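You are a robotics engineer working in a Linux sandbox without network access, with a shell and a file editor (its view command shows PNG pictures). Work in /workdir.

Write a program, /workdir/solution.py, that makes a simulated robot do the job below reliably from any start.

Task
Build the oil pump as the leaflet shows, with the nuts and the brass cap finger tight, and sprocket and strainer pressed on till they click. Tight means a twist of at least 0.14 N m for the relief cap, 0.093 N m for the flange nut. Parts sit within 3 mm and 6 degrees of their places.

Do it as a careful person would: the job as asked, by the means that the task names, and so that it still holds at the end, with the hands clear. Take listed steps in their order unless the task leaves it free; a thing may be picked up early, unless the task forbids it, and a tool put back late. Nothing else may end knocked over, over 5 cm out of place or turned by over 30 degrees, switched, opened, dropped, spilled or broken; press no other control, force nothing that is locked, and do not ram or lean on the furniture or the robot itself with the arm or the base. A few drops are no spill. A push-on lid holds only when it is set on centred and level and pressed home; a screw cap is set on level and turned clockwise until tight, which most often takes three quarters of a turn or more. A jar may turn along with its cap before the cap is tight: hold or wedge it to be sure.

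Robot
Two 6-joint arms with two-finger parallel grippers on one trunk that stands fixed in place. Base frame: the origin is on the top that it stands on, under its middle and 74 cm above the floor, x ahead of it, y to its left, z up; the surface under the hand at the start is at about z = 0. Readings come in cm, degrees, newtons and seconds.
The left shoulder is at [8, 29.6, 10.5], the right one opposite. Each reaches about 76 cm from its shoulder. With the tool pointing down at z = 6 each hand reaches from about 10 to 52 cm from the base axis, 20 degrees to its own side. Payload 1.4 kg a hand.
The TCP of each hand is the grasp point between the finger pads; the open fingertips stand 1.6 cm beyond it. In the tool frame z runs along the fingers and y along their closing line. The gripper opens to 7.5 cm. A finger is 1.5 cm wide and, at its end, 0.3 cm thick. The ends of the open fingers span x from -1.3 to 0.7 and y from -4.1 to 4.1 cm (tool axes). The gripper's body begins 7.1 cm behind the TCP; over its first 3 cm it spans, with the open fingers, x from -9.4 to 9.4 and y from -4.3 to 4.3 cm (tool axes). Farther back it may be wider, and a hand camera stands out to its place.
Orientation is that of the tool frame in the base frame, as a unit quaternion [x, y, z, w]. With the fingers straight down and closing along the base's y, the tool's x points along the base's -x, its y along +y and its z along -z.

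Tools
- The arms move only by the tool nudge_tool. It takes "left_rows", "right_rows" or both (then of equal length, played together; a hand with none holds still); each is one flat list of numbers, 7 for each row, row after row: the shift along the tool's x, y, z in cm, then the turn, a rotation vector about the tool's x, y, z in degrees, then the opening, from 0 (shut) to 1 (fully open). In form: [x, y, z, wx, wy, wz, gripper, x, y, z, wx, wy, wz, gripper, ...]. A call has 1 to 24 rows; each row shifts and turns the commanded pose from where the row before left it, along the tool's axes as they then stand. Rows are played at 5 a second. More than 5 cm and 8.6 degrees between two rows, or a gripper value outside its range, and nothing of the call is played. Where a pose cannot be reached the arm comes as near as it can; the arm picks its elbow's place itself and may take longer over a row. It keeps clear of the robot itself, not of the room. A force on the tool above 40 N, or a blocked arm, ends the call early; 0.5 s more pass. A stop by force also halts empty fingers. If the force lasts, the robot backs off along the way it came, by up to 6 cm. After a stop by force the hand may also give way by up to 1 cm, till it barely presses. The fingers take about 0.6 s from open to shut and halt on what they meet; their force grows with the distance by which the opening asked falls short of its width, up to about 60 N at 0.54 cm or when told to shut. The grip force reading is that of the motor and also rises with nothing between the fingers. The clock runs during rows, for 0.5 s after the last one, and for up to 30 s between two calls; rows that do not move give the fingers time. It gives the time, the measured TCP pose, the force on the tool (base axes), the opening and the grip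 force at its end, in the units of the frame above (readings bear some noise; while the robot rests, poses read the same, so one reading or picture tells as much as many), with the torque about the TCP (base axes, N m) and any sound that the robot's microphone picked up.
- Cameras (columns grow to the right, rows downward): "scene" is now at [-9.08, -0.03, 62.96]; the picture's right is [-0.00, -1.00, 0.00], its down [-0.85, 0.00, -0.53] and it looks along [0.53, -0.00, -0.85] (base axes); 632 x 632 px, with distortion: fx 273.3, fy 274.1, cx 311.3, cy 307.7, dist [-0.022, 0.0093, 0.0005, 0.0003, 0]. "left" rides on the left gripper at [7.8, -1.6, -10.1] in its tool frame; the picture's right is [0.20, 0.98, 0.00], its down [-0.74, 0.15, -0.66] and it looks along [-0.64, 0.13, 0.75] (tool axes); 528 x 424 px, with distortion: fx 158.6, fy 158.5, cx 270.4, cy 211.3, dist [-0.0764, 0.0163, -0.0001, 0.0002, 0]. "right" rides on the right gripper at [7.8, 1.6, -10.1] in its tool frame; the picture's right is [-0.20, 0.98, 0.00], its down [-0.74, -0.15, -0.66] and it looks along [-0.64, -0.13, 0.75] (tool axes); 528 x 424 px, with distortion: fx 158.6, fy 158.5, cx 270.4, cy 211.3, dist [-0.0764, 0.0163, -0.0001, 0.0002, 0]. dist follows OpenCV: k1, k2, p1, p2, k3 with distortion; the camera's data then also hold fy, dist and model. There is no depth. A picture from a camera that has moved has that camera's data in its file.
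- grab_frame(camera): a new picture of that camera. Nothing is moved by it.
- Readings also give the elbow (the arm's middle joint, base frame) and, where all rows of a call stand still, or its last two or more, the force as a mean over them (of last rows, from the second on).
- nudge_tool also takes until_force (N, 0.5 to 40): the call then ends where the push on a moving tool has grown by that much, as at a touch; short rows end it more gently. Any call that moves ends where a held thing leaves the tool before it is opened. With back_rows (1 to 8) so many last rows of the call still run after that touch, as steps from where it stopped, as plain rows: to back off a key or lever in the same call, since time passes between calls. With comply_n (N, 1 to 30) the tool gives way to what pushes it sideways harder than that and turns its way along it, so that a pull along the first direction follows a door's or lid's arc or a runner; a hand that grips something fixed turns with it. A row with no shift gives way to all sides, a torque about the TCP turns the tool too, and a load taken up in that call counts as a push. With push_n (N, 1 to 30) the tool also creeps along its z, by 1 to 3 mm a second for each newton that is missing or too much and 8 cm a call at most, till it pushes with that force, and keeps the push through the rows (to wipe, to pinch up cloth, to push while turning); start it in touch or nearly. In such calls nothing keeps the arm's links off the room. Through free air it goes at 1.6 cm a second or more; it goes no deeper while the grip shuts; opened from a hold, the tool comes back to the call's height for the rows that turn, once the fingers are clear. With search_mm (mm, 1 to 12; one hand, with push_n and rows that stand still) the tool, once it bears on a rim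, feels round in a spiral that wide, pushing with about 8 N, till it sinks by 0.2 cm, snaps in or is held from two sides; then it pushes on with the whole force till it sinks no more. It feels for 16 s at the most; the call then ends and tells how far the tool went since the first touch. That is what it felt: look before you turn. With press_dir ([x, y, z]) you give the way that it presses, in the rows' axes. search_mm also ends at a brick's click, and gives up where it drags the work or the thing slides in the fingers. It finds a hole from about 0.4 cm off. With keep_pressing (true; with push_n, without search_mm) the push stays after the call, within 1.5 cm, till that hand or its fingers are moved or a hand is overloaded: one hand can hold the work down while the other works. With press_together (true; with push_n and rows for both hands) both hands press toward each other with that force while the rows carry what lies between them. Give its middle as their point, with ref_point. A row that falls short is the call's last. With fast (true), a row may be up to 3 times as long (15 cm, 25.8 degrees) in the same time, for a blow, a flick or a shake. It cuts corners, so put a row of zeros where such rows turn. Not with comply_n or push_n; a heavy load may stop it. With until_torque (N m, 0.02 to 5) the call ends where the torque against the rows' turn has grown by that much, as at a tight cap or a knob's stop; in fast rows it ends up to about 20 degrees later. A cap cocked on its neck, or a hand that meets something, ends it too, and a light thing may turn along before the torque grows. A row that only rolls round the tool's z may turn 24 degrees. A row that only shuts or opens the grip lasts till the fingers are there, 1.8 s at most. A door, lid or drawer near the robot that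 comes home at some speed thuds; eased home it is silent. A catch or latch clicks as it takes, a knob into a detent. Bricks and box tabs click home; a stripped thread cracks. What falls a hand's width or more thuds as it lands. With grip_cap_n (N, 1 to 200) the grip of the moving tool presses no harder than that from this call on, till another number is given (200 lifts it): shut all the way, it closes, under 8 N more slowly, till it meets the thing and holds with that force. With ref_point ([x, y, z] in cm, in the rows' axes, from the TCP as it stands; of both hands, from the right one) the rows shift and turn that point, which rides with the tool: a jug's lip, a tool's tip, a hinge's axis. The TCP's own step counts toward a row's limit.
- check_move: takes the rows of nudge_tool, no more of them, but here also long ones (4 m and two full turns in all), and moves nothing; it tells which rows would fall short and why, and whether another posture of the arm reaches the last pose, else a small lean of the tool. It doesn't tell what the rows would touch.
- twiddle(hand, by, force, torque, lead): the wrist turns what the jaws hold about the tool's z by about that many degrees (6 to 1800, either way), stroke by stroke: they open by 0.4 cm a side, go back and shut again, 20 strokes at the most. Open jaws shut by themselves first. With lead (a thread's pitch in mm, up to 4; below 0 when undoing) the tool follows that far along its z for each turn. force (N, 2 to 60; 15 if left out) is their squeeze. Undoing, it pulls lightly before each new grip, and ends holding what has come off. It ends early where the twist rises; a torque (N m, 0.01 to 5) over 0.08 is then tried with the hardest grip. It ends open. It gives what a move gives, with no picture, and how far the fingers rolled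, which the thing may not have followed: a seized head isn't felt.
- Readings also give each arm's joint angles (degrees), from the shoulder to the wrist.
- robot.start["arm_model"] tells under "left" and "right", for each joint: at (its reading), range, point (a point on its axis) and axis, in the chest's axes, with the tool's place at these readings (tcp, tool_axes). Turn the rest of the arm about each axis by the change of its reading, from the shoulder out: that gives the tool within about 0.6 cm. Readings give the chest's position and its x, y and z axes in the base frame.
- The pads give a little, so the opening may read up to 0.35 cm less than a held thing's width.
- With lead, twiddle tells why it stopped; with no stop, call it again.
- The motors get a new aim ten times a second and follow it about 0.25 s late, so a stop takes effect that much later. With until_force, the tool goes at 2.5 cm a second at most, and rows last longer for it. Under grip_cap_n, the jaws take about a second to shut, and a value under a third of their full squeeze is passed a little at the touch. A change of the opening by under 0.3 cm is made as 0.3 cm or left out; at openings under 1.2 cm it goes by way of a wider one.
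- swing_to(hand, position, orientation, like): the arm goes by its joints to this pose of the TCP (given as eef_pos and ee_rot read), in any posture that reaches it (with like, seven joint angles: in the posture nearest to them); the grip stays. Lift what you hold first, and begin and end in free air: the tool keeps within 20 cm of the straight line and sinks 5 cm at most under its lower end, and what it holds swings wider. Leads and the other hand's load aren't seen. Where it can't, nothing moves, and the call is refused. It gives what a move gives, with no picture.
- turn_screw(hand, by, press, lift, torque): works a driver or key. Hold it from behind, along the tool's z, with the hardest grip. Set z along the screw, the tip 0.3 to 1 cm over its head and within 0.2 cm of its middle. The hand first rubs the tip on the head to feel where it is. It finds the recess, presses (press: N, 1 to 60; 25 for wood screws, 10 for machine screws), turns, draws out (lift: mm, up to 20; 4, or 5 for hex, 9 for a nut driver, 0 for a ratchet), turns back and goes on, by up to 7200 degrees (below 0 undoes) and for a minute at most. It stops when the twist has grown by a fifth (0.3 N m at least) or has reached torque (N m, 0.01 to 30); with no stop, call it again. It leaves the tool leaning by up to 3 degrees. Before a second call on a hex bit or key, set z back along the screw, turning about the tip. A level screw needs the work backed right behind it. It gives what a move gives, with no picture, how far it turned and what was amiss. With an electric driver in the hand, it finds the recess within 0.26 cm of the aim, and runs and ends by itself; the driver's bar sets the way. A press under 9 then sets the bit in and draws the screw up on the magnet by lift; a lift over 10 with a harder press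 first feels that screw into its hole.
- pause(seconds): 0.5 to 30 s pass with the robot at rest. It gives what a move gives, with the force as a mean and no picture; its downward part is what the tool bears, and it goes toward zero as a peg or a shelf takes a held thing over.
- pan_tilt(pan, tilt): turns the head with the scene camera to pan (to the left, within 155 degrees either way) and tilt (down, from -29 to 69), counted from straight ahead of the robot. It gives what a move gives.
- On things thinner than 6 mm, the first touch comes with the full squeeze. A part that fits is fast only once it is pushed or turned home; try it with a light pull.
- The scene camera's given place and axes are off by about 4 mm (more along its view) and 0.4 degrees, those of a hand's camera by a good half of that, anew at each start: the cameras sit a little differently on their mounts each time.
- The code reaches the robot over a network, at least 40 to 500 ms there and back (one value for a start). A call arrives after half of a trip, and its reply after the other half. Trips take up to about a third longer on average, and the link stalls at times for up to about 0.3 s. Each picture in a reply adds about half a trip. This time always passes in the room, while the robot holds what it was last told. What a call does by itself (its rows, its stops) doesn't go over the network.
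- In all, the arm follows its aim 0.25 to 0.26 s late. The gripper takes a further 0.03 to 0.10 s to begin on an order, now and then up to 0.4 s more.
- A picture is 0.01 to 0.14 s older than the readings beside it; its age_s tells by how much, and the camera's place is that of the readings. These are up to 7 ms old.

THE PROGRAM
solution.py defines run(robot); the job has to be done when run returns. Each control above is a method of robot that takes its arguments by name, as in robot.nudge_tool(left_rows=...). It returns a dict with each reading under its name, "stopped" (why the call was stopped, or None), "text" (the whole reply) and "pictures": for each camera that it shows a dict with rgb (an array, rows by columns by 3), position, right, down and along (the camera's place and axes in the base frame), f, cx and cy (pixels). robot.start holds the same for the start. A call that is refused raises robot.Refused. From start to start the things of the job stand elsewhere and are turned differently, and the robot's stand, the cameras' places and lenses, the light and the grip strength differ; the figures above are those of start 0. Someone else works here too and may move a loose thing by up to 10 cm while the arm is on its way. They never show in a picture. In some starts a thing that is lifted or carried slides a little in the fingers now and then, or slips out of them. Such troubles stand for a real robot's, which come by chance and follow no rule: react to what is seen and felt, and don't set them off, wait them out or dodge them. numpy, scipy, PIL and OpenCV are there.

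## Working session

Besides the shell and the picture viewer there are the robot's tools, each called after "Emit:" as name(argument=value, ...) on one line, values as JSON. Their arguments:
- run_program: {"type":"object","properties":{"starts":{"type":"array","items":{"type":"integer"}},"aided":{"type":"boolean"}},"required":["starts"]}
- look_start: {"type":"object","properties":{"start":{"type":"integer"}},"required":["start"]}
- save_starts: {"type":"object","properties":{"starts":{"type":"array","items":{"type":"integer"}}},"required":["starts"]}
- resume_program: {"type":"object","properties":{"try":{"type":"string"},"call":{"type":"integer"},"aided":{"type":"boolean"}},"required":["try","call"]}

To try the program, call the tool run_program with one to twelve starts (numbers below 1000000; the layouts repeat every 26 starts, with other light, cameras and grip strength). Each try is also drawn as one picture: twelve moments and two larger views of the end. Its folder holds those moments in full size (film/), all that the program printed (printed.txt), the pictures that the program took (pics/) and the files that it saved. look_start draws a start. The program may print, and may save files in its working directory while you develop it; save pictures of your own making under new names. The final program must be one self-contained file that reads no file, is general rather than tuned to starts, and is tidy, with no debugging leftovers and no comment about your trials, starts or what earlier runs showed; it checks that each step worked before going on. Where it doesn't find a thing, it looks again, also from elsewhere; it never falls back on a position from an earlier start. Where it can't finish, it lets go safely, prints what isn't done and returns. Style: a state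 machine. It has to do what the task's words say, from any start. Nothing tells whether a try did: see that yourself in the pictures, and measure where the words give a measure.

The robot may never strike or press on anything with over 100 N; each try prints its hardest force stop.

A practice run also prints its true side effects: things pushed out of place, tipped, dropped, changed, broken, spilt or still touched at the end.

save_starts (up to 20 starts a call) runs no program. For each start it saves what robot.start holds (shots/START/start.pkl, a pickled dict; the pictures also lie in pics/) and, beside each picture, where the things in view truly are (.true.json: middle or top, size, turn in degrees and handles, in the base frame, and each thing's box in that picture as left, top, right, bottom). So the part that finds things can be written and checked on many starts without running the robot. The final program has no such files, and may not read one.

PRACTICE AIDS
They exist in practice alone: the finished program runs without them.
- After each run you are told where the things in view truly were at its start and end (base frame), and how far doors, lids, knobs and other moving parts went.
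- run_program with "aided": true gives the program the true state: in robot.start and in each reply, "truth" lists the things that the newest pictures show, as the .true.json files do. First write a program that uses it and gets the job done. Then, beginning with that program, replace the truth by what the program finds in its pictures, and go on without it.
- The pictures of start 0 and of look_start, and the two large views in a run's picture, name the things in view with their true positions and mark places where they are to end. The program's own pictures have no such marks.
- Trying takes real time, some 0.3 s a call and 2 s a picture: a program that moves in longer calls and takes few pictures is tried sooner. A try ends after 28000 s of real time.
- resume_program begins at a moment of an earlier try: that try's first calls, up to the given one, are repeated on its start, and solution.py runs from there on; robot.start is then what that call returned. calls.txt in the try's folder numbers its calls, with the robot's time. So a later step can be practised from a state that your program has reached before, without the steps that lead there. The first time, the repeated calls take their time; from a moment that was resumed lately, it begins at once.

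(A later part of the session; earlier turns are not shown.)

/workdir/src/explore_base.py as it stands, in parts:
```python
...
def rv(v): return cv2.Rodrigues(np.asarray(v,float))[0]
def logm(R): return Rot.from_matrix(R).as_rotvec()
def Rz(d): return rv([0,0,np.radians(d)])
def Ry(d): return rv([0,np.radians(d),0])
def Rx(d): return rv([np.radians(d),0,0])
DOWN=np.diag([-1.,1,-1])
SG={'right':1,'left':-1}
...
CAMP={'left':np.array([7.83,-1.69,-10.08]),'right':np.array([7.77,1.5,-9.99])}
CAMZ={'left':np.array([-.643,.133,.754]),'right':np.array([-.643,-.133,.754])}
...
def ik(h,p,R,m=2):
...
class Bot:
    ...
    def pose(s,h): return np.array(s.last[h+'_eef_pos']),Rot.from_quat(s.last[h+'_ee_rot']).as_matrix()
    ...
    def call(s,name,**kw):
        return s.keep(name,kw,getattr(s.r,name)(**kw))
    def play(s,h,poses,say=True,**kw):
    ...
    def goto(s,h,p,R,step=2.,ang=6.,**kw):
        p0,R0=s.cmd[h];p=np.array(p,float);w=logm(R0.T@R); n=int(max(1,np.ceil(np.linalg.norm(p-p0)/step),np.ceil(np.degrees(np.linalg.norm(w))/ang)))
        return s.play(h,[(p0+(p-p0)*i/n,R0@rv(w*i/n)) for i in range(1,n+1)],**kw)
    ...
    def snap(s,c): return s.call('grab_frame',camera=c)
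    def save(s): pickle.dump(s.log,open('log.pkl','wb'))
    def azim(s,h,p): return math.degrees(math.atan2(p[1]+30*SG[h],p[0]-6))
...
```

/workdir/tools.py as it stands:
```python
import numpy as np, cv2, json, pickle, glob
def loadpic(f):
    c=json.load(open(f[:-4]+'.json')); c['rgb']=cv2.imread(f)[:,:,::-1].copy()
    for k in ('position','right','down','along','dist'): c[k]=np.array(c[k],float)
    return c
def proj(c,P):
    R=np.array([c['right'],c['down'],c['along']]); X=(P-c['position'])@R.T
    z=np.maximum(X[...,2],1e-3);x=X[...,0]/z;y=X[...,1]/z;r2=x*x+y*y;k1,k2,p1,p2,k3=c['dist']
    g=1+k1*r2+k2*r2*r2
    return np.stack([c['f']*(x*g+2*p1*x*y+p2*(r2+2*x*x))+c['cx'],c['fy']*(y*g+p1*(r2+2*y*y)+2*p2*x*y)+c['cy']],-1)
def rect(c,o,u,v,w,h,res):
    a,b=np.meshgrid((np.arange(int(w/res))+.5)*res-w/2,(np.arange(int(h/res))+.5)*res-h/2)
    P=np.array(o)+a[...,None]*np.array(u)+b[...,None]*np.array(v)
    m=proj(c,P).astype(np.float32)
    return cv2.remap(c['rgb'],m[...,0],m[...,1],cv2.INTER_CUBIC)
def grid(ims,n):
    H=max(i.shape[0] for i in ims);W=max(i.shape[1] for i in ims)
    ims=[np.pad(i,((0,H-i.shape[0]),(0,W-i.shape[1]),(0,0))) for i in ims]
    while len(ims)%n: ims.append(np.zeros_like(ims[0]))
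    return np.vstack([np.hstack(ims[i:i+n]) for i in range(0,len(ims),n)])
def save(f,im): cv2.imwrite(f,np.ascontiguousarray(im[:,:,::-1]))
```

View /workdir/tmp/a.png

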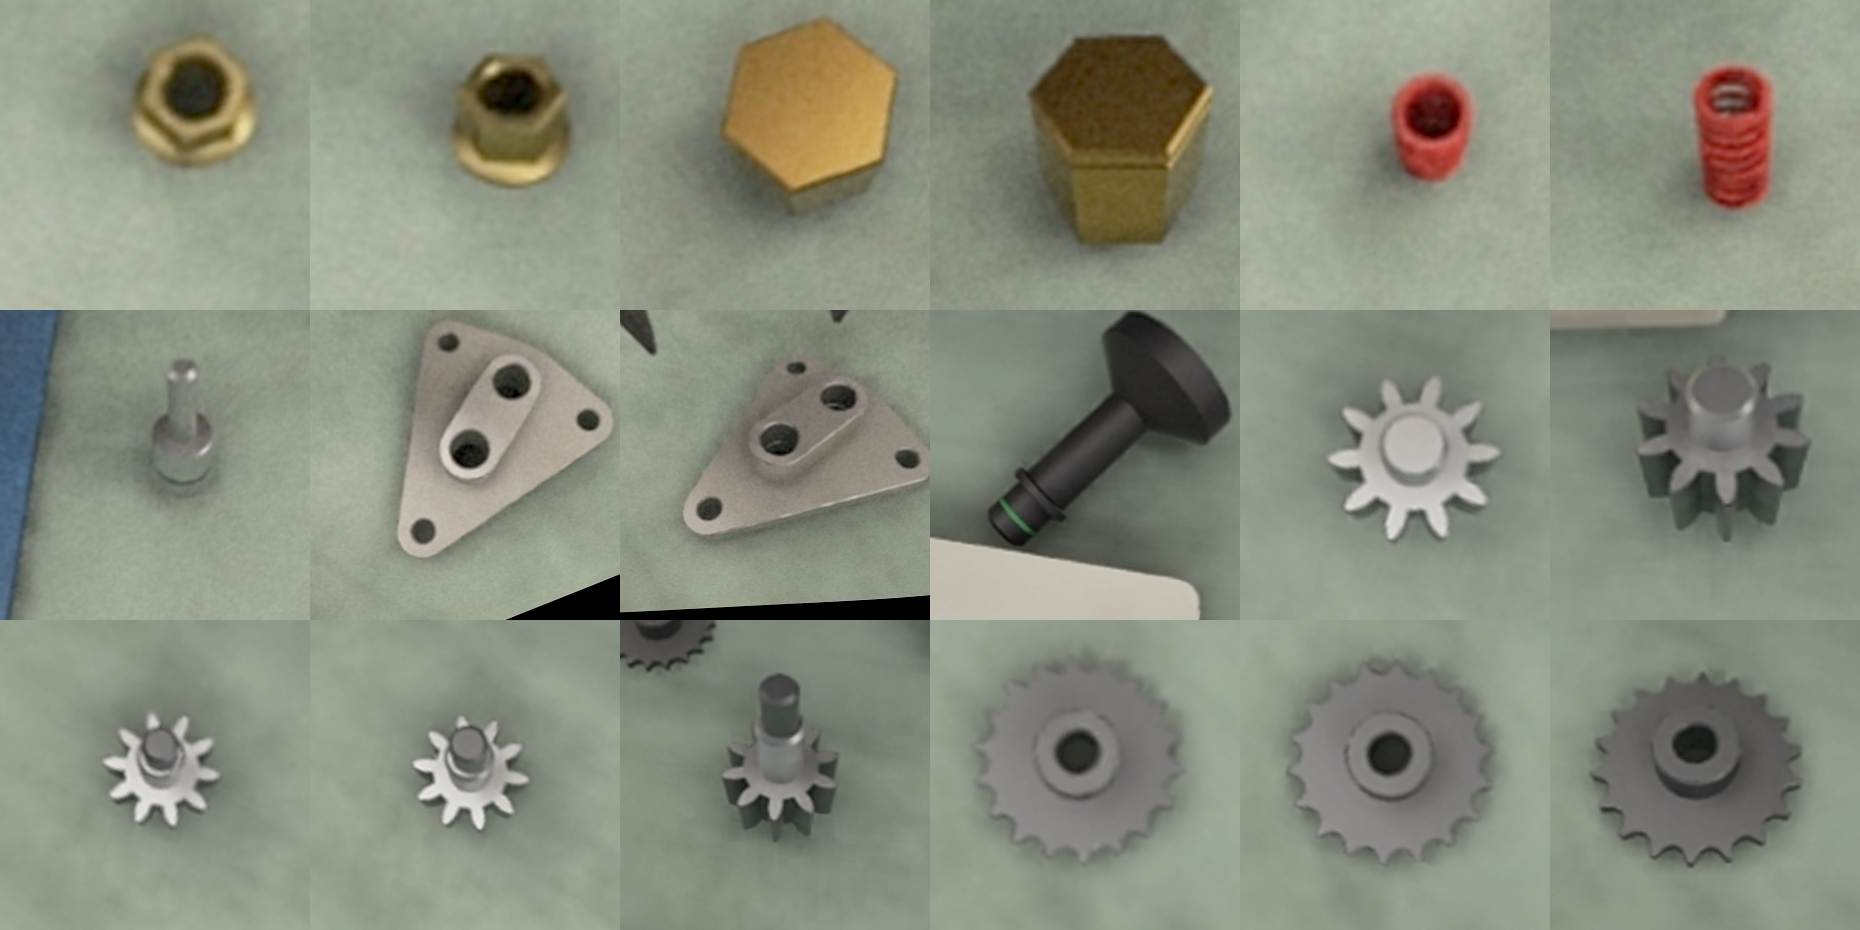

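```bash
cd /workdir && cat src/explore_base.py > solution.py && cat >> solution.py <<'EOF'
def run(robot):
    b=Bot(robot)
    rng=np.random.default_rng(1)
    B=np.array([41,3,3.])
    for h in ('right','left'):
        home=b.cmd[h]
        b.goto(h,[36,-20*SG[h],16],Rz(20*SG[h])@Ry(-20)@DOWN)
        n=0
        while n<22:
            az=b.azim(h,B)+rng.uniform(-80,80)
            R=Rz(az)@Ry(-rng.uniform(0,45))@Rx(rng.uniform(-20,20))@DOWN
            p=np.array([B[0]+rng.uniform(-14,7),B[1]-SG[h]*rng.uniform(-5,16),rng.uniform(11,16)])
            c=p+R@CAMP[h]; d=B-c; d/=np.linalg.norm(d)
            if ik(h,p,R,5) is None or c[2]<13 or d@R@CAMZ[h]<.7 or (R.T@d)[0]<-.45: continue
            p0,R0=b.cmd[h]; w=logm(R0.T@R)
            if any(ik(h,p0+(p-p0)*t,R0@rv(w*t),3) is None for t in np.linspace(0,1,12)): continue
            b.goto(h,p,R); b.snap(h); n+=1
            if n%4==0: b.snap('scene')
        b.goto(h,[36,-20*SG[h],16],Rz(20*SG[h])@Ry(-20)@DOWN)
        b.goto(h,*home)
    b.goto('left',[33,12,14],Ry(-10)@DOWN)
    b.goto('right',[30,-8,14],Rz(70)@Ry(-45)@DOWN)
    for g in (1,.75,.5,.25,.12,0):
        b.grip['left']=g; b.goto('left',*b.cmd['left']); b.snap('left')
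        if g in (1,.25,0): b.snap('right')
    b.goto('left',[30,9,14],Rz(-80)@Ry(-10)@DOWN); b.snap('right'); b.snap('scene')
    b.grip['left']=.25; b.goto('left',*b.cmd['left']);b.snap('right')
    b.grip['left']=1; b.goto('left',*b.cmd['left']);b.snap('right')
    b.goto('left',[30,18,12],Rz(60)@DOWN); b.snap('right'); b.snap('scene')
    b.save()
EOF
```

```text
(no output)
```

Emit:
run_program(starts=[5], aided=true)

```text
start 5: the program ran to its end; ended at 153 s after 131 calls; force stops 0; side effects: none; picture: runs/006_start5/film.png
truly, at the start (base frame, cm): long shaft gear middle [24.0, 29.6, 3.7], turned -173.0 degrees; short shaft gear middle [34.3, 22.9, 2.4], turned -34.0 degrees; pump cover middle [17.2, -3.8, 1.1], turned -3.0 degrees; relief piston middle [38.8, -9.6, 2.1], turned 21.0 degrees; relief spring middle [31.5, -39.0, 1.3], turned 174.0 degrees; flange nut middle [26.3, -12.6, 0.6], turned -72.0 degrees; flange nut middle [20.4, -16.5, 0.6], turned -150.0 degrees; flange nut middle [20.4, -23.5, 0.6], turned 163.0 degrees; relief cap middle [21.9, -29.7, 1.5], turned 11.0 degrees; drive sprocket middle [32.1, 37.6, 0.7], turned 127.0 degrees; oil strainer middle [49.3, 26.2, 1.6], turned -147.0 degrees; leaflet middle [70.1, 6.9, 13.3], turned -87.0 degrees; engine oil bottle middle [73.0, -55.0, 10.2], turned -89.0 degrees
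truly, at the end (base frame, cm): long shaft gear middle [24.0, 29.6, 3.7], turned -173.0 degrees; short shaft gear middle [34.3, 22.9, 2.4], turned -34.0 degrees; pump cover middle [17.2, -3.8, 1.1], turned -3.0 degrees; relief piston middle [38.8, -9.6, 2.1], turned 21.0 degrees; relief spring middle [31.5, -39.0, 1.3], turned 174.0 degrees; flange nut middle [26.3, -12.6, 0.6], turned -72.0 degrees; flange nut middle [20.4, -16.5, 0.6], turned -150.0 degrees; flange nut middle [20.4, -23.5, 0.6], turned 163.0 degrees; relief cap middle [21.9, -29.7, 1.5], turned 11.0 degrees; drive sprocket middle [32.1, 37.6, 0.7], turned 127.0 degrees; oil strainer middle [49.3, 26.2, 1.6], turned -147.0 degrees; leaflet middle [70.1, 6.9, 13.3], turned -87.0 degrees
1  0.1 -0.7] F [1.6, -1.8, 0.9] w 7.5 t 96.8 None 
goto left [41.87  4.47 13.57] err [-0.14  0.07  0.07] [-0.1 -0.1  0.2] F [-5.2, 3.6, -3.3] w 7.5 t 99.5 None 
goto left [30.32  3.8  13.1 ] err [ 0.07 -0.06 -0.08] [0.2 0.2 0.5] F [4.4, -3.2, 2.4] w 7.5 t 102.5 None 
goto left [38.81 16.27 11.99] err [-0.09 -0.12 -0.2 ] [ 0.4  0.1 -0.5] F [2.3, -0.3, 1.5] w 7.5 t 104.9 None 
goto left [30.41 13.12 12.97] err [-0.07  0.11 -0.14] [ 0.8  0.2 -0.1] F [3.6, -0.6, 1.5] w 7.5 t 106.9 None 
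goto left [42.   18.25 14.81] err [-0.19 -0.06 -0.05] [ 0.3  0.1 -0.1] F [-2.9, -1.5, -2.3] w 7.5 t 109.1 None 
goto left [32.7  11.16 15.01] err [-0.03  0.11 -0.01] [-0.1 -0.1 -0.3] F [-1.5, 2.3, -1.9] w 7.5 t 112.7 None 
goto left [27.54  1.53 14.75] err [0.05 0.26 0.02] [ 0.2 -0.2 -0. ] F [-1.5, 5.6, -3.9] w 7.5 t 114.7 None 
goto left [37.18  7.9  15.36] err [-0.32  0.07  0.15] [-0.2 -0.  -0.4] F [-3.4, 2.1, -2.7] w 7.5 t 116.8 None 
goto left [36.16 10.56 13.49] err [-0.11 -0.05  0.07] [ 0.2 -0.4 -0. ] F [1.8, -0.1, 1.3] w 7.5 t 121.7 None 
goto left [36. 20. 16.] err [-0.06 -0.2  -0.1 ] [ 0.1  0.3 -0.8] F [-2.4, 1.0, -2.8] w 7.5 t 125.0 None 
goto left [39.84 29.61 10.96] err [-0.01 -0.17  0.08] [-0.2 -0.6 -0.5] F [-5.0, -0.5, -1.9] w 7.5 t 126.9 None 
goto left [33. 12. 14.] err [-0.09  0.16 -0.27] [ 0.1  0.9 -0.2] F [1.5, 0.6, -0.9] w 7.5 t 129.5 None 
goto right [30. -8. 14.] err [ 0.08 -0.2  -0.09] [-0.4 -0.3 -0.3] F [2.9, 1.9, 1.2] w 7.5 t 133.0 None 
goto left [33. 12. 14.] err [-0.06  0.1  -0.21] [ 0.2  0.6 -0.2] F [1.0, -0.7, 0.5] w 7.5 t 133.8 None 
goto left [33. 12. 14.] err [-0.06  0.12 -0.22] [ 0.2  0.6 -0.2] F [-0.1, -0.2, -0.7] w 5.6 t 135.2 None 
goto left [33. 12. 14.] err [-0.04  0.08 -0.19] [ 0.2  0.6 -0.2] F [-0.4, 0.7, -0.5] w 3.8 t 136.4 None 
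goto left [33. 12. 14.] err [-0.04  0.09 -0.18] [ 0.2  0.6 -0.2] F [0.5, 0.5, -0.3] w 1.9 t 137.6 None 
goto left [33. 12. 14.] err [-0.04  0.09 -0.17] [ 0.1  0.5 -0.2] F [1.4, 0.3, 0.3] w 1.0 t 139.0 None 
goto left [33. 12. 14.] err [-0.04  0.09 -0.17] [ 0.2  0.5 -0.2] F [0.1, 0.2, 0.6] w 0.0 t 140.2 None 
goto left [30.  9. 14.] err [ 0.04  0.17 -0.02] [0.3 0.  0.3] F [-1.0, 0.9, -1.2] w 0.0 t 143.9 None 
goto left [30.  9. 14.] err [ 0.05  0.17 -0.07] [0.1 0.  0.2] F [1.2, -0.6, 1.6] w 1.9 t 145.3 None 
goto left [30.  9. 14.] err [-0.04  0.2  -0.1 ] [0.3 0.2 0.2] F [0.0, 0.1, -0.2] w 7.48 t 146.7 None 
goto left [30. 18. 12.] err [ 0.1   0.   -0.05] [ 0.1 -0.2 -0.8] F [1.4, -1.2, 0.4] w 7.48 t 152.2 None
```

```bash
cd /workdir; python3 -c "
from tools import *
fs=sorted(glob.glob('runs/006_start5/pics/*.png'))[-15:]
print([f[-13:-4] for f in fs])
sel=[1,5,9,12,13,10,4,6,7]
ims=[loadpic(fs[i])['rgb'] for i in sel]
ims=[i[::-1,::-1] if i.shape[0]==424 else cv2.resize(i[150:362,180:444],(528,424),interpolation=cv2.INTER_CUBIC) for i in ims]
save('tmp/a.png',(255*(grid(ims,3)/255)**.6).astype(np.uint8))
"
```

```text
['/126_left', '127_right', '/129_left', '/132_left', '/134_left', '135_right', '/137_left', '/139_left', '140_right', '143_right', '144_scene', '146_right', '148_right', '151_right', '152_scene']
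```

View /workdir/tmp/a.png

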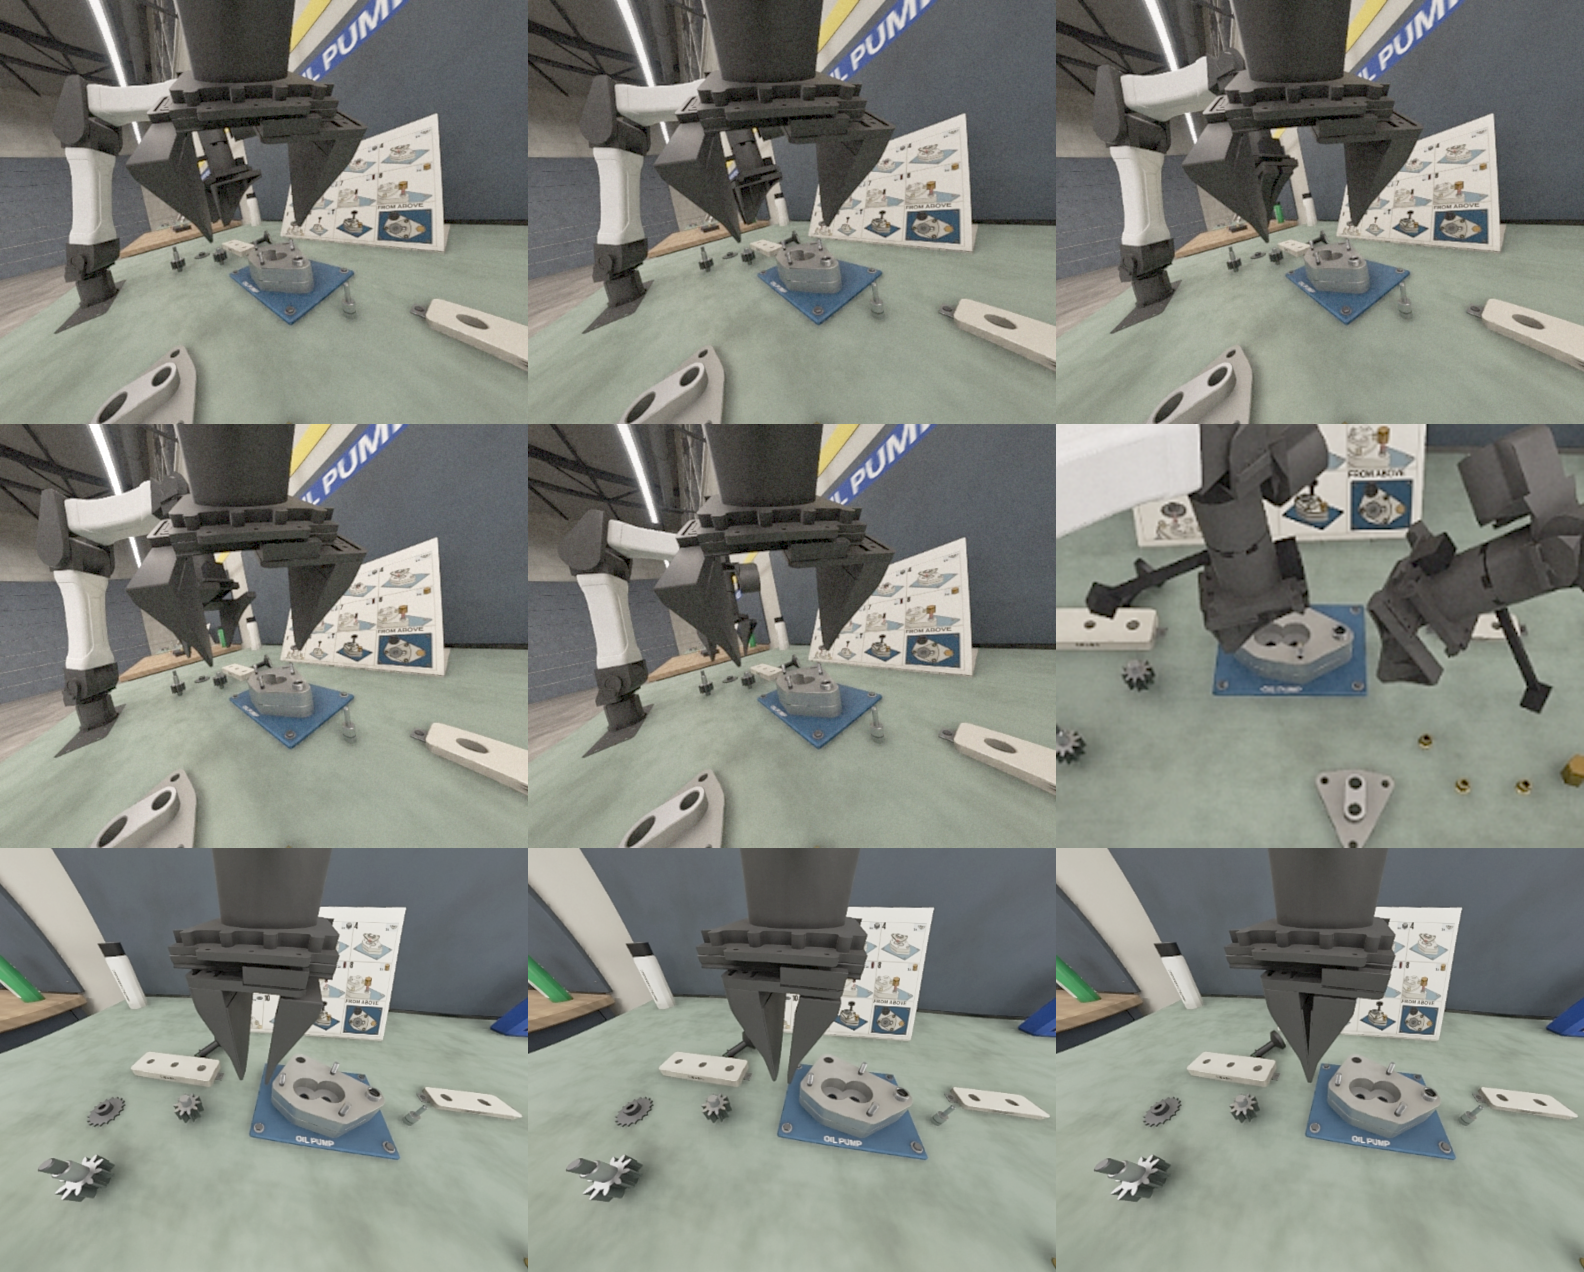

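```bash
cd /workdir && cat src/explore_base.py > solution.py && cat >> solution.py <<'EOF'
def run(robot):
    b=Bot(robot)
    b.goto('left',[26,13,12],DOWN)
    b.goto('left',[26,13,3.5],DOWN)
    b.goto('right',[27,1,17],Rz(88)@Ry(-45)@DOWN)
    for g in (1,0.2,0):
        b.grip['left']=g; b.goto('left',*b.cmd['left']); b.snap('right'); b.snap('left')
    b.goto('left',[26,16,3.5],Rz(-90)@DOWN); b.snap('right'); b.snap('scene')
    b.grip['left']=.2; b.goto('left',*b.cmd['left']);b.snap('right')
    b.grip['left']=1; b.goto('left',*b.cmd['left']);b.snap('right')
    b.grip['left']=0
    b.goto('left',[26,13,3.5],DOWN)
    # stiffness against the bench
    for z in np.arange(3,-1.1,-.25):
        b.goto('left',[26,13,z],DOWN)
        if z%1==0: b.snap('left')
    for i in range(3): o=b.call('pause',seconds=1); print(o['left_eef_pos'],o['left_contact_force'])
    b.snap('right')
    b.goto('left',[26,13,3.5],DOWN)
    o=b.goto('left',[26,13,-2],DOWN,step=.3,until_force=5); print(o['text'][-600:])
    b.goto('left',[26,13,3.],DOWN)
    o=b.play('left',[b.cmd['left']]*15,push_n=10); print(o['text'][-600:]); b.snap('left')
    o=b.play('left',[b.cmd['left']]*2)
    b.goto('left',[26,13,6.],DOWN)
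    b.cmd['left']=b.pose('left');b.goto('left',[26,13,3.],DOWN)
    o=b.play('left',[b.cmd['left']]*15,push_n=25,keep_pressing=True); b.snap('left'); b.snap('right')
    o=b.call('pause',seconds=1); print(o['left_eef_pos'],o['left_contact_force'])
    b.goto('left',[26,13,6.],DOWN)
    b.save()
EOF
```

```text
(no output)
```

Emit:
run_program(starts=[5], aided=true)

```text
start 5: the program ran to its end; ended at 60 s after 59 calls; force stops 0; side effects: none; picture: runs/007_start5/film.png
truly, at the start (base frame, cm): long shaft gear middle [24.0, 29.6, 3.7], turned -173.0 degrees; short shaft gear middle [34.3, 22.9, 2.4], turned -34.0 degrees; pump cover middle [17.2, -3.8, 1.1], turned -3.0 degrees; relief piston middle [38.8, -9.6, 2.1], turned 21.0 degrees; relief spring middle [31.5, -39.0, 1.3], turned 174.0 degrees; flange nut middle [26.3, -12.6, 0.6], turned -72.0 degrees; flange nut middle [20.4, -16.5, 0.6], turned -150.0 degrees; flange nut middle [20.4, -23.5, 0.6], turned 163.0 degrees; relief cap middle [21.9, -29.7, 1.5], turned 11.0 degrees; drive sprocket middle [32.1, 37.6, 0.7], turned 127.0 degrees; oil strainer middle [49.3, 26.2, 1.6], turned -147.0 degrees; leaflet middle [70.1, 6.9, 13.3], turned -87.0 degrees; engine oil bottle middle [73.0, -55.0, 10.2], turned -89.0 degrees
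truly, at the end (base frame, cm): long shaft gear middle [24.0, 29.6, 3.7], turned -173.0 degrees; short shaft gear middle [34.3, 22.9, 2.4], turned -34.0 degrees; pump cover middle [17.2, -3.8, 1.1], turned -3.0 degrees; relief piston middle [38.8, -9.6, 2.1], turned 21.0 degrees; relief spring middle [31.5, -39.0, 1.3], turned 174.0 degrees; flange nut middle [26.3, -12.6, 0.6], turned -72.0 degrees; flange nut middle [20.4, -16.5, 0.6], turned -150.0 degrees; flange nut middle [20.4, -23.5, 0.6], turned 163.0 degrees; relief cap middle [21.9, -29.7, 1.5], turned 11.0 degrees; drive sprocket middle [32.1, 37.6, 0.7], turned 127.0 degrees; oil strainer middle [49.3, 26.2, 1.6], turned -147.0 degrees; leaflet middle [70.1, 6.9, 13.3], turned -87.0 degrees
[-0.5  0.  -0.3] F [1.2, -0.1, 21.3] w 0.0 t 37.5 None 
[25.99, 12.9, 1.61] [1.1, 0.3, 20.2]
[25.99, 12.9, 1.61] [2.0, 0.2, 19.9]
[25.99, 12.9, 1.61] [1.5, -1.5, 19.1]
goto left [26.  13.   3.5] err [-0.22  0.11 -0.25] [-0.   0.7 -0.3] F [-0.7, 1.0, -1.3] w 0.0 t 43.9 None 
goto left [26. 13. -2.] err [-0.06 -0.01  3.79] [-0.5  0.3  0. ] F [2.6, -2.2, 0.0] w 0.0 t 46.4 stopped in row 9 (left hand): the force on the tool changed by as much as was asked; the commanded pose now lies on the row's line, as far along as the tool got 
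 [-0.639, 0.669, 0.264, 0.272]
right_contact_force: [1.2, -0.5, 0.3]
right_ft_torque: [-0.01, 0.0, 0.01]
right_grip_width: 7.5
right_gripper_force: 0.1
right_joint angles: [46.9, -2.5, 0.0, 104.4, 41.4, 62.6, -31.1]
right_elbow: [6.58, -29.39, 36.89]
left joints allow a turn about the tool's z of: [50.0, -80.0]
chest position: [0.01, 0.0, 10.49]
chest axes: [[1.0, 0.0, 0.0], [0.0, 1.0, 0.0], [0.0, 0.0, 1.0]]
head pan, tilt: [0.4, 60.0]
stopped in row 9 (left hand): the force on the tool changed by as much as was asked; the commanded pose now lies on the row's line, as far along as the tool got
goto left [26. 13.  3.] err [-0.18  0.13 -0.27] [ 0.5  0.2 -0.2] F [-1.4, 1.0, -0.7] w 0.0 t 47.2 None 
goto left [26. 13.  3.] err [ 0.    0.02 -1.32] [ 0.  -0.2 -0.1] F [1.9, -0.4, 10.6] w 0.0 t 50.8 None 
0, 118.4, 50.9, 90.2, 34.9]
left_elbow: [11.61, 26.09, 36.53]
right_eef_pos: [27.1, 0.8, 16.81]
right_ee_rot: [-0.639, 0.669, 0.264, 0.272]
right_contact_force: [1.0, 0.9, 0.5]
right_mean force: [-0.07, -0.03, 0.01]
right_ft_torque: [0.01, 0.04, 0.02]
right_grip_width: 7.5
right_gripper_force: 0.0
right_joint angles: [46.9, -2.5, 0.0, 104.4, 41.4, 62.6, -31.2]
right_elbow: [6.58, -29.39, 36.89]
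left joints allow a turn about the tool's z of: [50.0, -80.0]
chest position: [0.01, 0.0, 10.49]
chest axes: [[1.0, 0.0, 0.0001], [0.0, 1.0, 0.0001], [-0.0001, -0.0001, 1.0]]
head pan, tilt: [0.4, 60.0]
goto left [26. 13.  3.] err [ 0.    0.02 -1.32] [ 0.  -0.2 -0.1] F [0.9, -0.4, 10.7] w 0.0 t 52.0 None 
goto left [26. 13.  6.] err [-0.12  0.14 -3.02] [ 0.5  0.5 -0.1] F [0.9, 0.8, -1.2] w 0.0 t 53.0 None 
goto left [26. 13.  3.] err [ 0.13 -0.02  0.21] [ 0.  -0.5 -0. ] F [1.6, -0.2, -0.3] w 0.0 t 53.8 None 
goto left [26. 13.  3.] err [ 0.16 -0.12 -1.45] [-0.6 -1.3 -0. ] F [-0.1, 1.1, 25.0] w 0.0 t 57.5 None 
[26.16, 12.88, 1.55] [0.5, 1.0, 25.7]
goto left [26. 13.  6.] err [ 0.11 -0.09 -4.21] [-0.6 -1.  -0.1] F [-1.1, 1.1, 1.7] w 0.0 t 60.4 None
```

```bash
cd /workdir && sed -n 14,28p runs/007_start5/printed.txt; python3 -c "
from tools import *
from scipy.spatial.transform import Rotation as Rot
L=pickle.load(open('runs/007_start5/log.pkl','rb'))
ims=[]
for n,kw,o,P in L[1:]:
    if 'left_eef_pos' in o: last=o
    if 'right' in P:
        c=P['right'];R=Rot.from_quat(last['left_ee_rot']).as_matrix();p=np.array(last['left_eef_pos'])
        u=R[:,0] if abs(R[0,0])>.7 else R[:,1]
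        im=rect(c,p+R[:,2]*-6,u,R[:,2],24,20,.04); im=(255*(im/255)**.5).astype(np.uint8)
        for x in range(-10,11,2):
            for z in range(-14,4,2): cv2.circle(im,(int((x+12)/.04),int((z+16)/.04)),3 if x==z==0 else 1,(255,0,0),-1)
        ims.append(im)
save('tmp/a.png',grid(ims[:6],3))
"
```

```text
goto left [26.   13.    2.25] err [-0.06 -0.02  0.21] [-0.1  0.  -0.3] F [-0.4, -0.5, 0.7] w 0.0 t 26.4 None 
goto left [26. 13.  2.] err [-0.05 -0.03  0.2 ] [-0.1  0.  -0.3] F [-1.0, -0.6, 0.7] w 0.0 t 27.2 None 
goto left [26.   13.    1.75] err [-0.06 -0.06  0.15] [-0.1  0.  -0.3] F [-0.3, 0.4, 1.0] w 0.0 t 28.2 None 
goto left [26.  13.   1.5] err [-0.05 -0.08  0.31] [-0.1  0.  -0.3] F [-0.8, -1.0, 0.8] w 0.0 t 29.0 None 
goto left [26.   13.    1.25] err [-0.03 -0.12  0.51] [-0.1  0.  -0.3] F [-0.4, 0.0, 4.0] w 0.0 t 29.8 None 
goto left [26. 13.  1.] err [-0.02 -0.12  0.74] [-0.1  0.  -0.3] F [0.2, 0.7, 4.1] w 0.0 t 30.7 None 
goto left [26.   13.    0.75] err [-0.04 -0.15  0.98] [-0.1 -0.1 -0.3] F [1.2, 1.0, 7.3] w 0.0 t 31.6 None 
goto left [26.  13.   0.5] err [-0.02 -0.13  1.21] [-0.1 -0.1 -0.3] F [0.9, -0.8, 9.2] w 0.0 t 32.5 None 
goto left [26.   13.    0.25] err [ 0.   -0.09  1.45] [-0.2 -0.2 -0.2] F [0.2, -0.5, 9.5] w 0.0 t 33.2 None 
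goto left [26. 13.  0.] err [-0.01 -0.11  1.66] [-0.3 -0.2 -0.2] F [1.4, 0.1, 13.9] w 0.0 t 34.1 None 
goto left [26.   13.   -0.25] err [-0.01 -0.12  1.9 ] [-0.3 -0.2 -0.3] F [0.7, -0.5, 15.8] w 0.0 t 35.1 None 
goto left [26.  13.  -0.5] err [ 0.   -0.1   2.14] [-0.5  0.  -0.3] F [2.2, -0.6, 15.8] w 0.0 t 35.9 None 
goto left [26.   13.   -0.75] err [ 0.   -0.1   2.37] [-0.5  0.  -0.3] F [1.1, 0.0, 19.1] w 0.0 t 36.7 None 
goto left [26. 13. -1.] err [-0.01 -0.1   2.61] [-0.5  0.  -0.3] F [1.2, -0.1, 21.3] w 0.0 t 37.5 None 
[25.99, 12.9, 1.61] [1.1, 0.3, 20.2]
```

View /workdir/tmp/a.png

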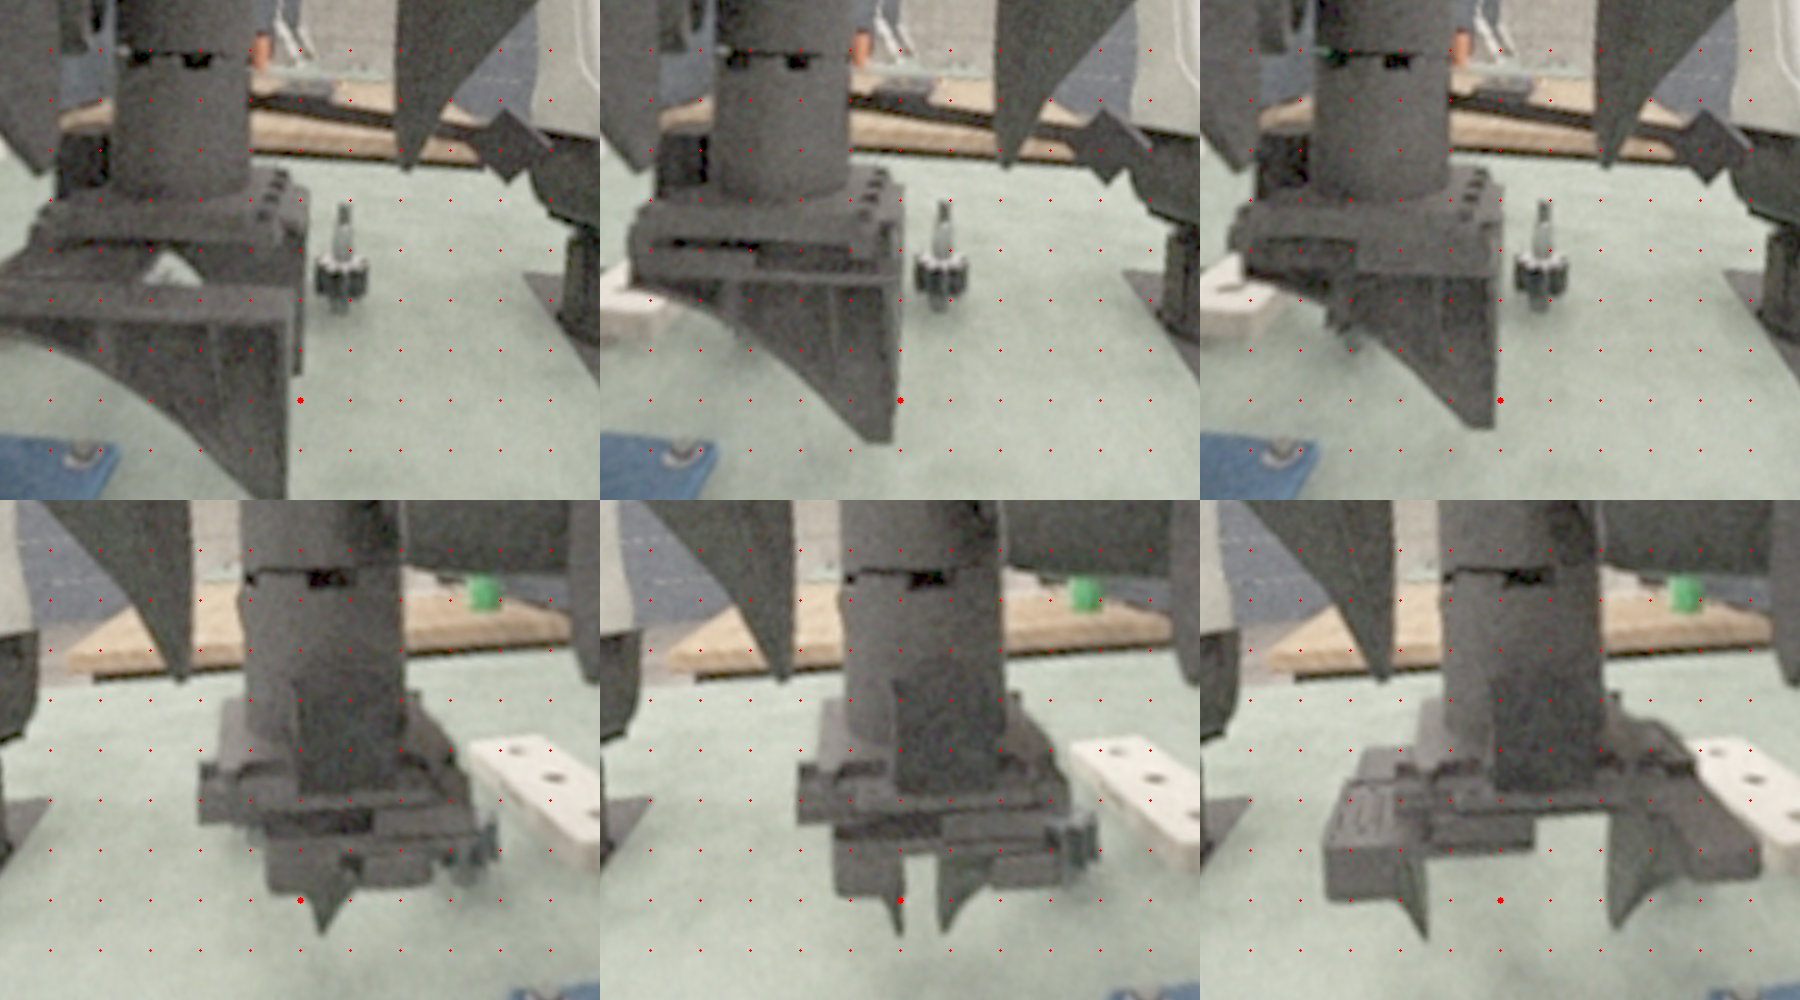

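```bash
cd /workdir && cat >> tools.py <<'EOF'
from scipy.spatial.transform import Rotation as Rot
np.set_printoptions(suppress=True,linewidth=200)
def views(run):
    L=pickle.load(open(f'runs/{run}/log.pkl','rb'));out=[]
    for n,kw,o,P in L:
        if 'left_eef_pos' in o: last=o
        for k,c in P.items(): out.append((k,c,last))
    return out
def gam(im,g=.7): return (255*(im/255)**g).astype(np.uint8)
EOF
python3 -c "
from tools import *
V=[v for v in views('006_start5')[3:] if v[0]!='scene'][:44]
B=np.array([41,3,4.])
sc=[np.linalg.norm((c['position']-B)[:2]) for k,c,o in V]
idx=np.argsort(sc)[:2];print(idx,[V[i][1]['position'] for i in idx])
ims=[]
for i in idx:
    im=gam(rect(V[i][1],B+[0,0,.5],[0,-1,0],[-1,0,0],22,22,.025))
    for x in range(-10,11,1):
        for z in range(-10,11,1): cv2.circle(im,(int((x+11)/.025),int((z+11)/.025)),3 if x%5==z%5==0 else 1,(255,0,0),-1)
    ims.append(im)
save('tmp/a.png',grid(ims,2))
"
```

```text
[ 3 35] [array([31.55,  6.93, 18.59]), array([30.89,  5.04, 20.53])]
```

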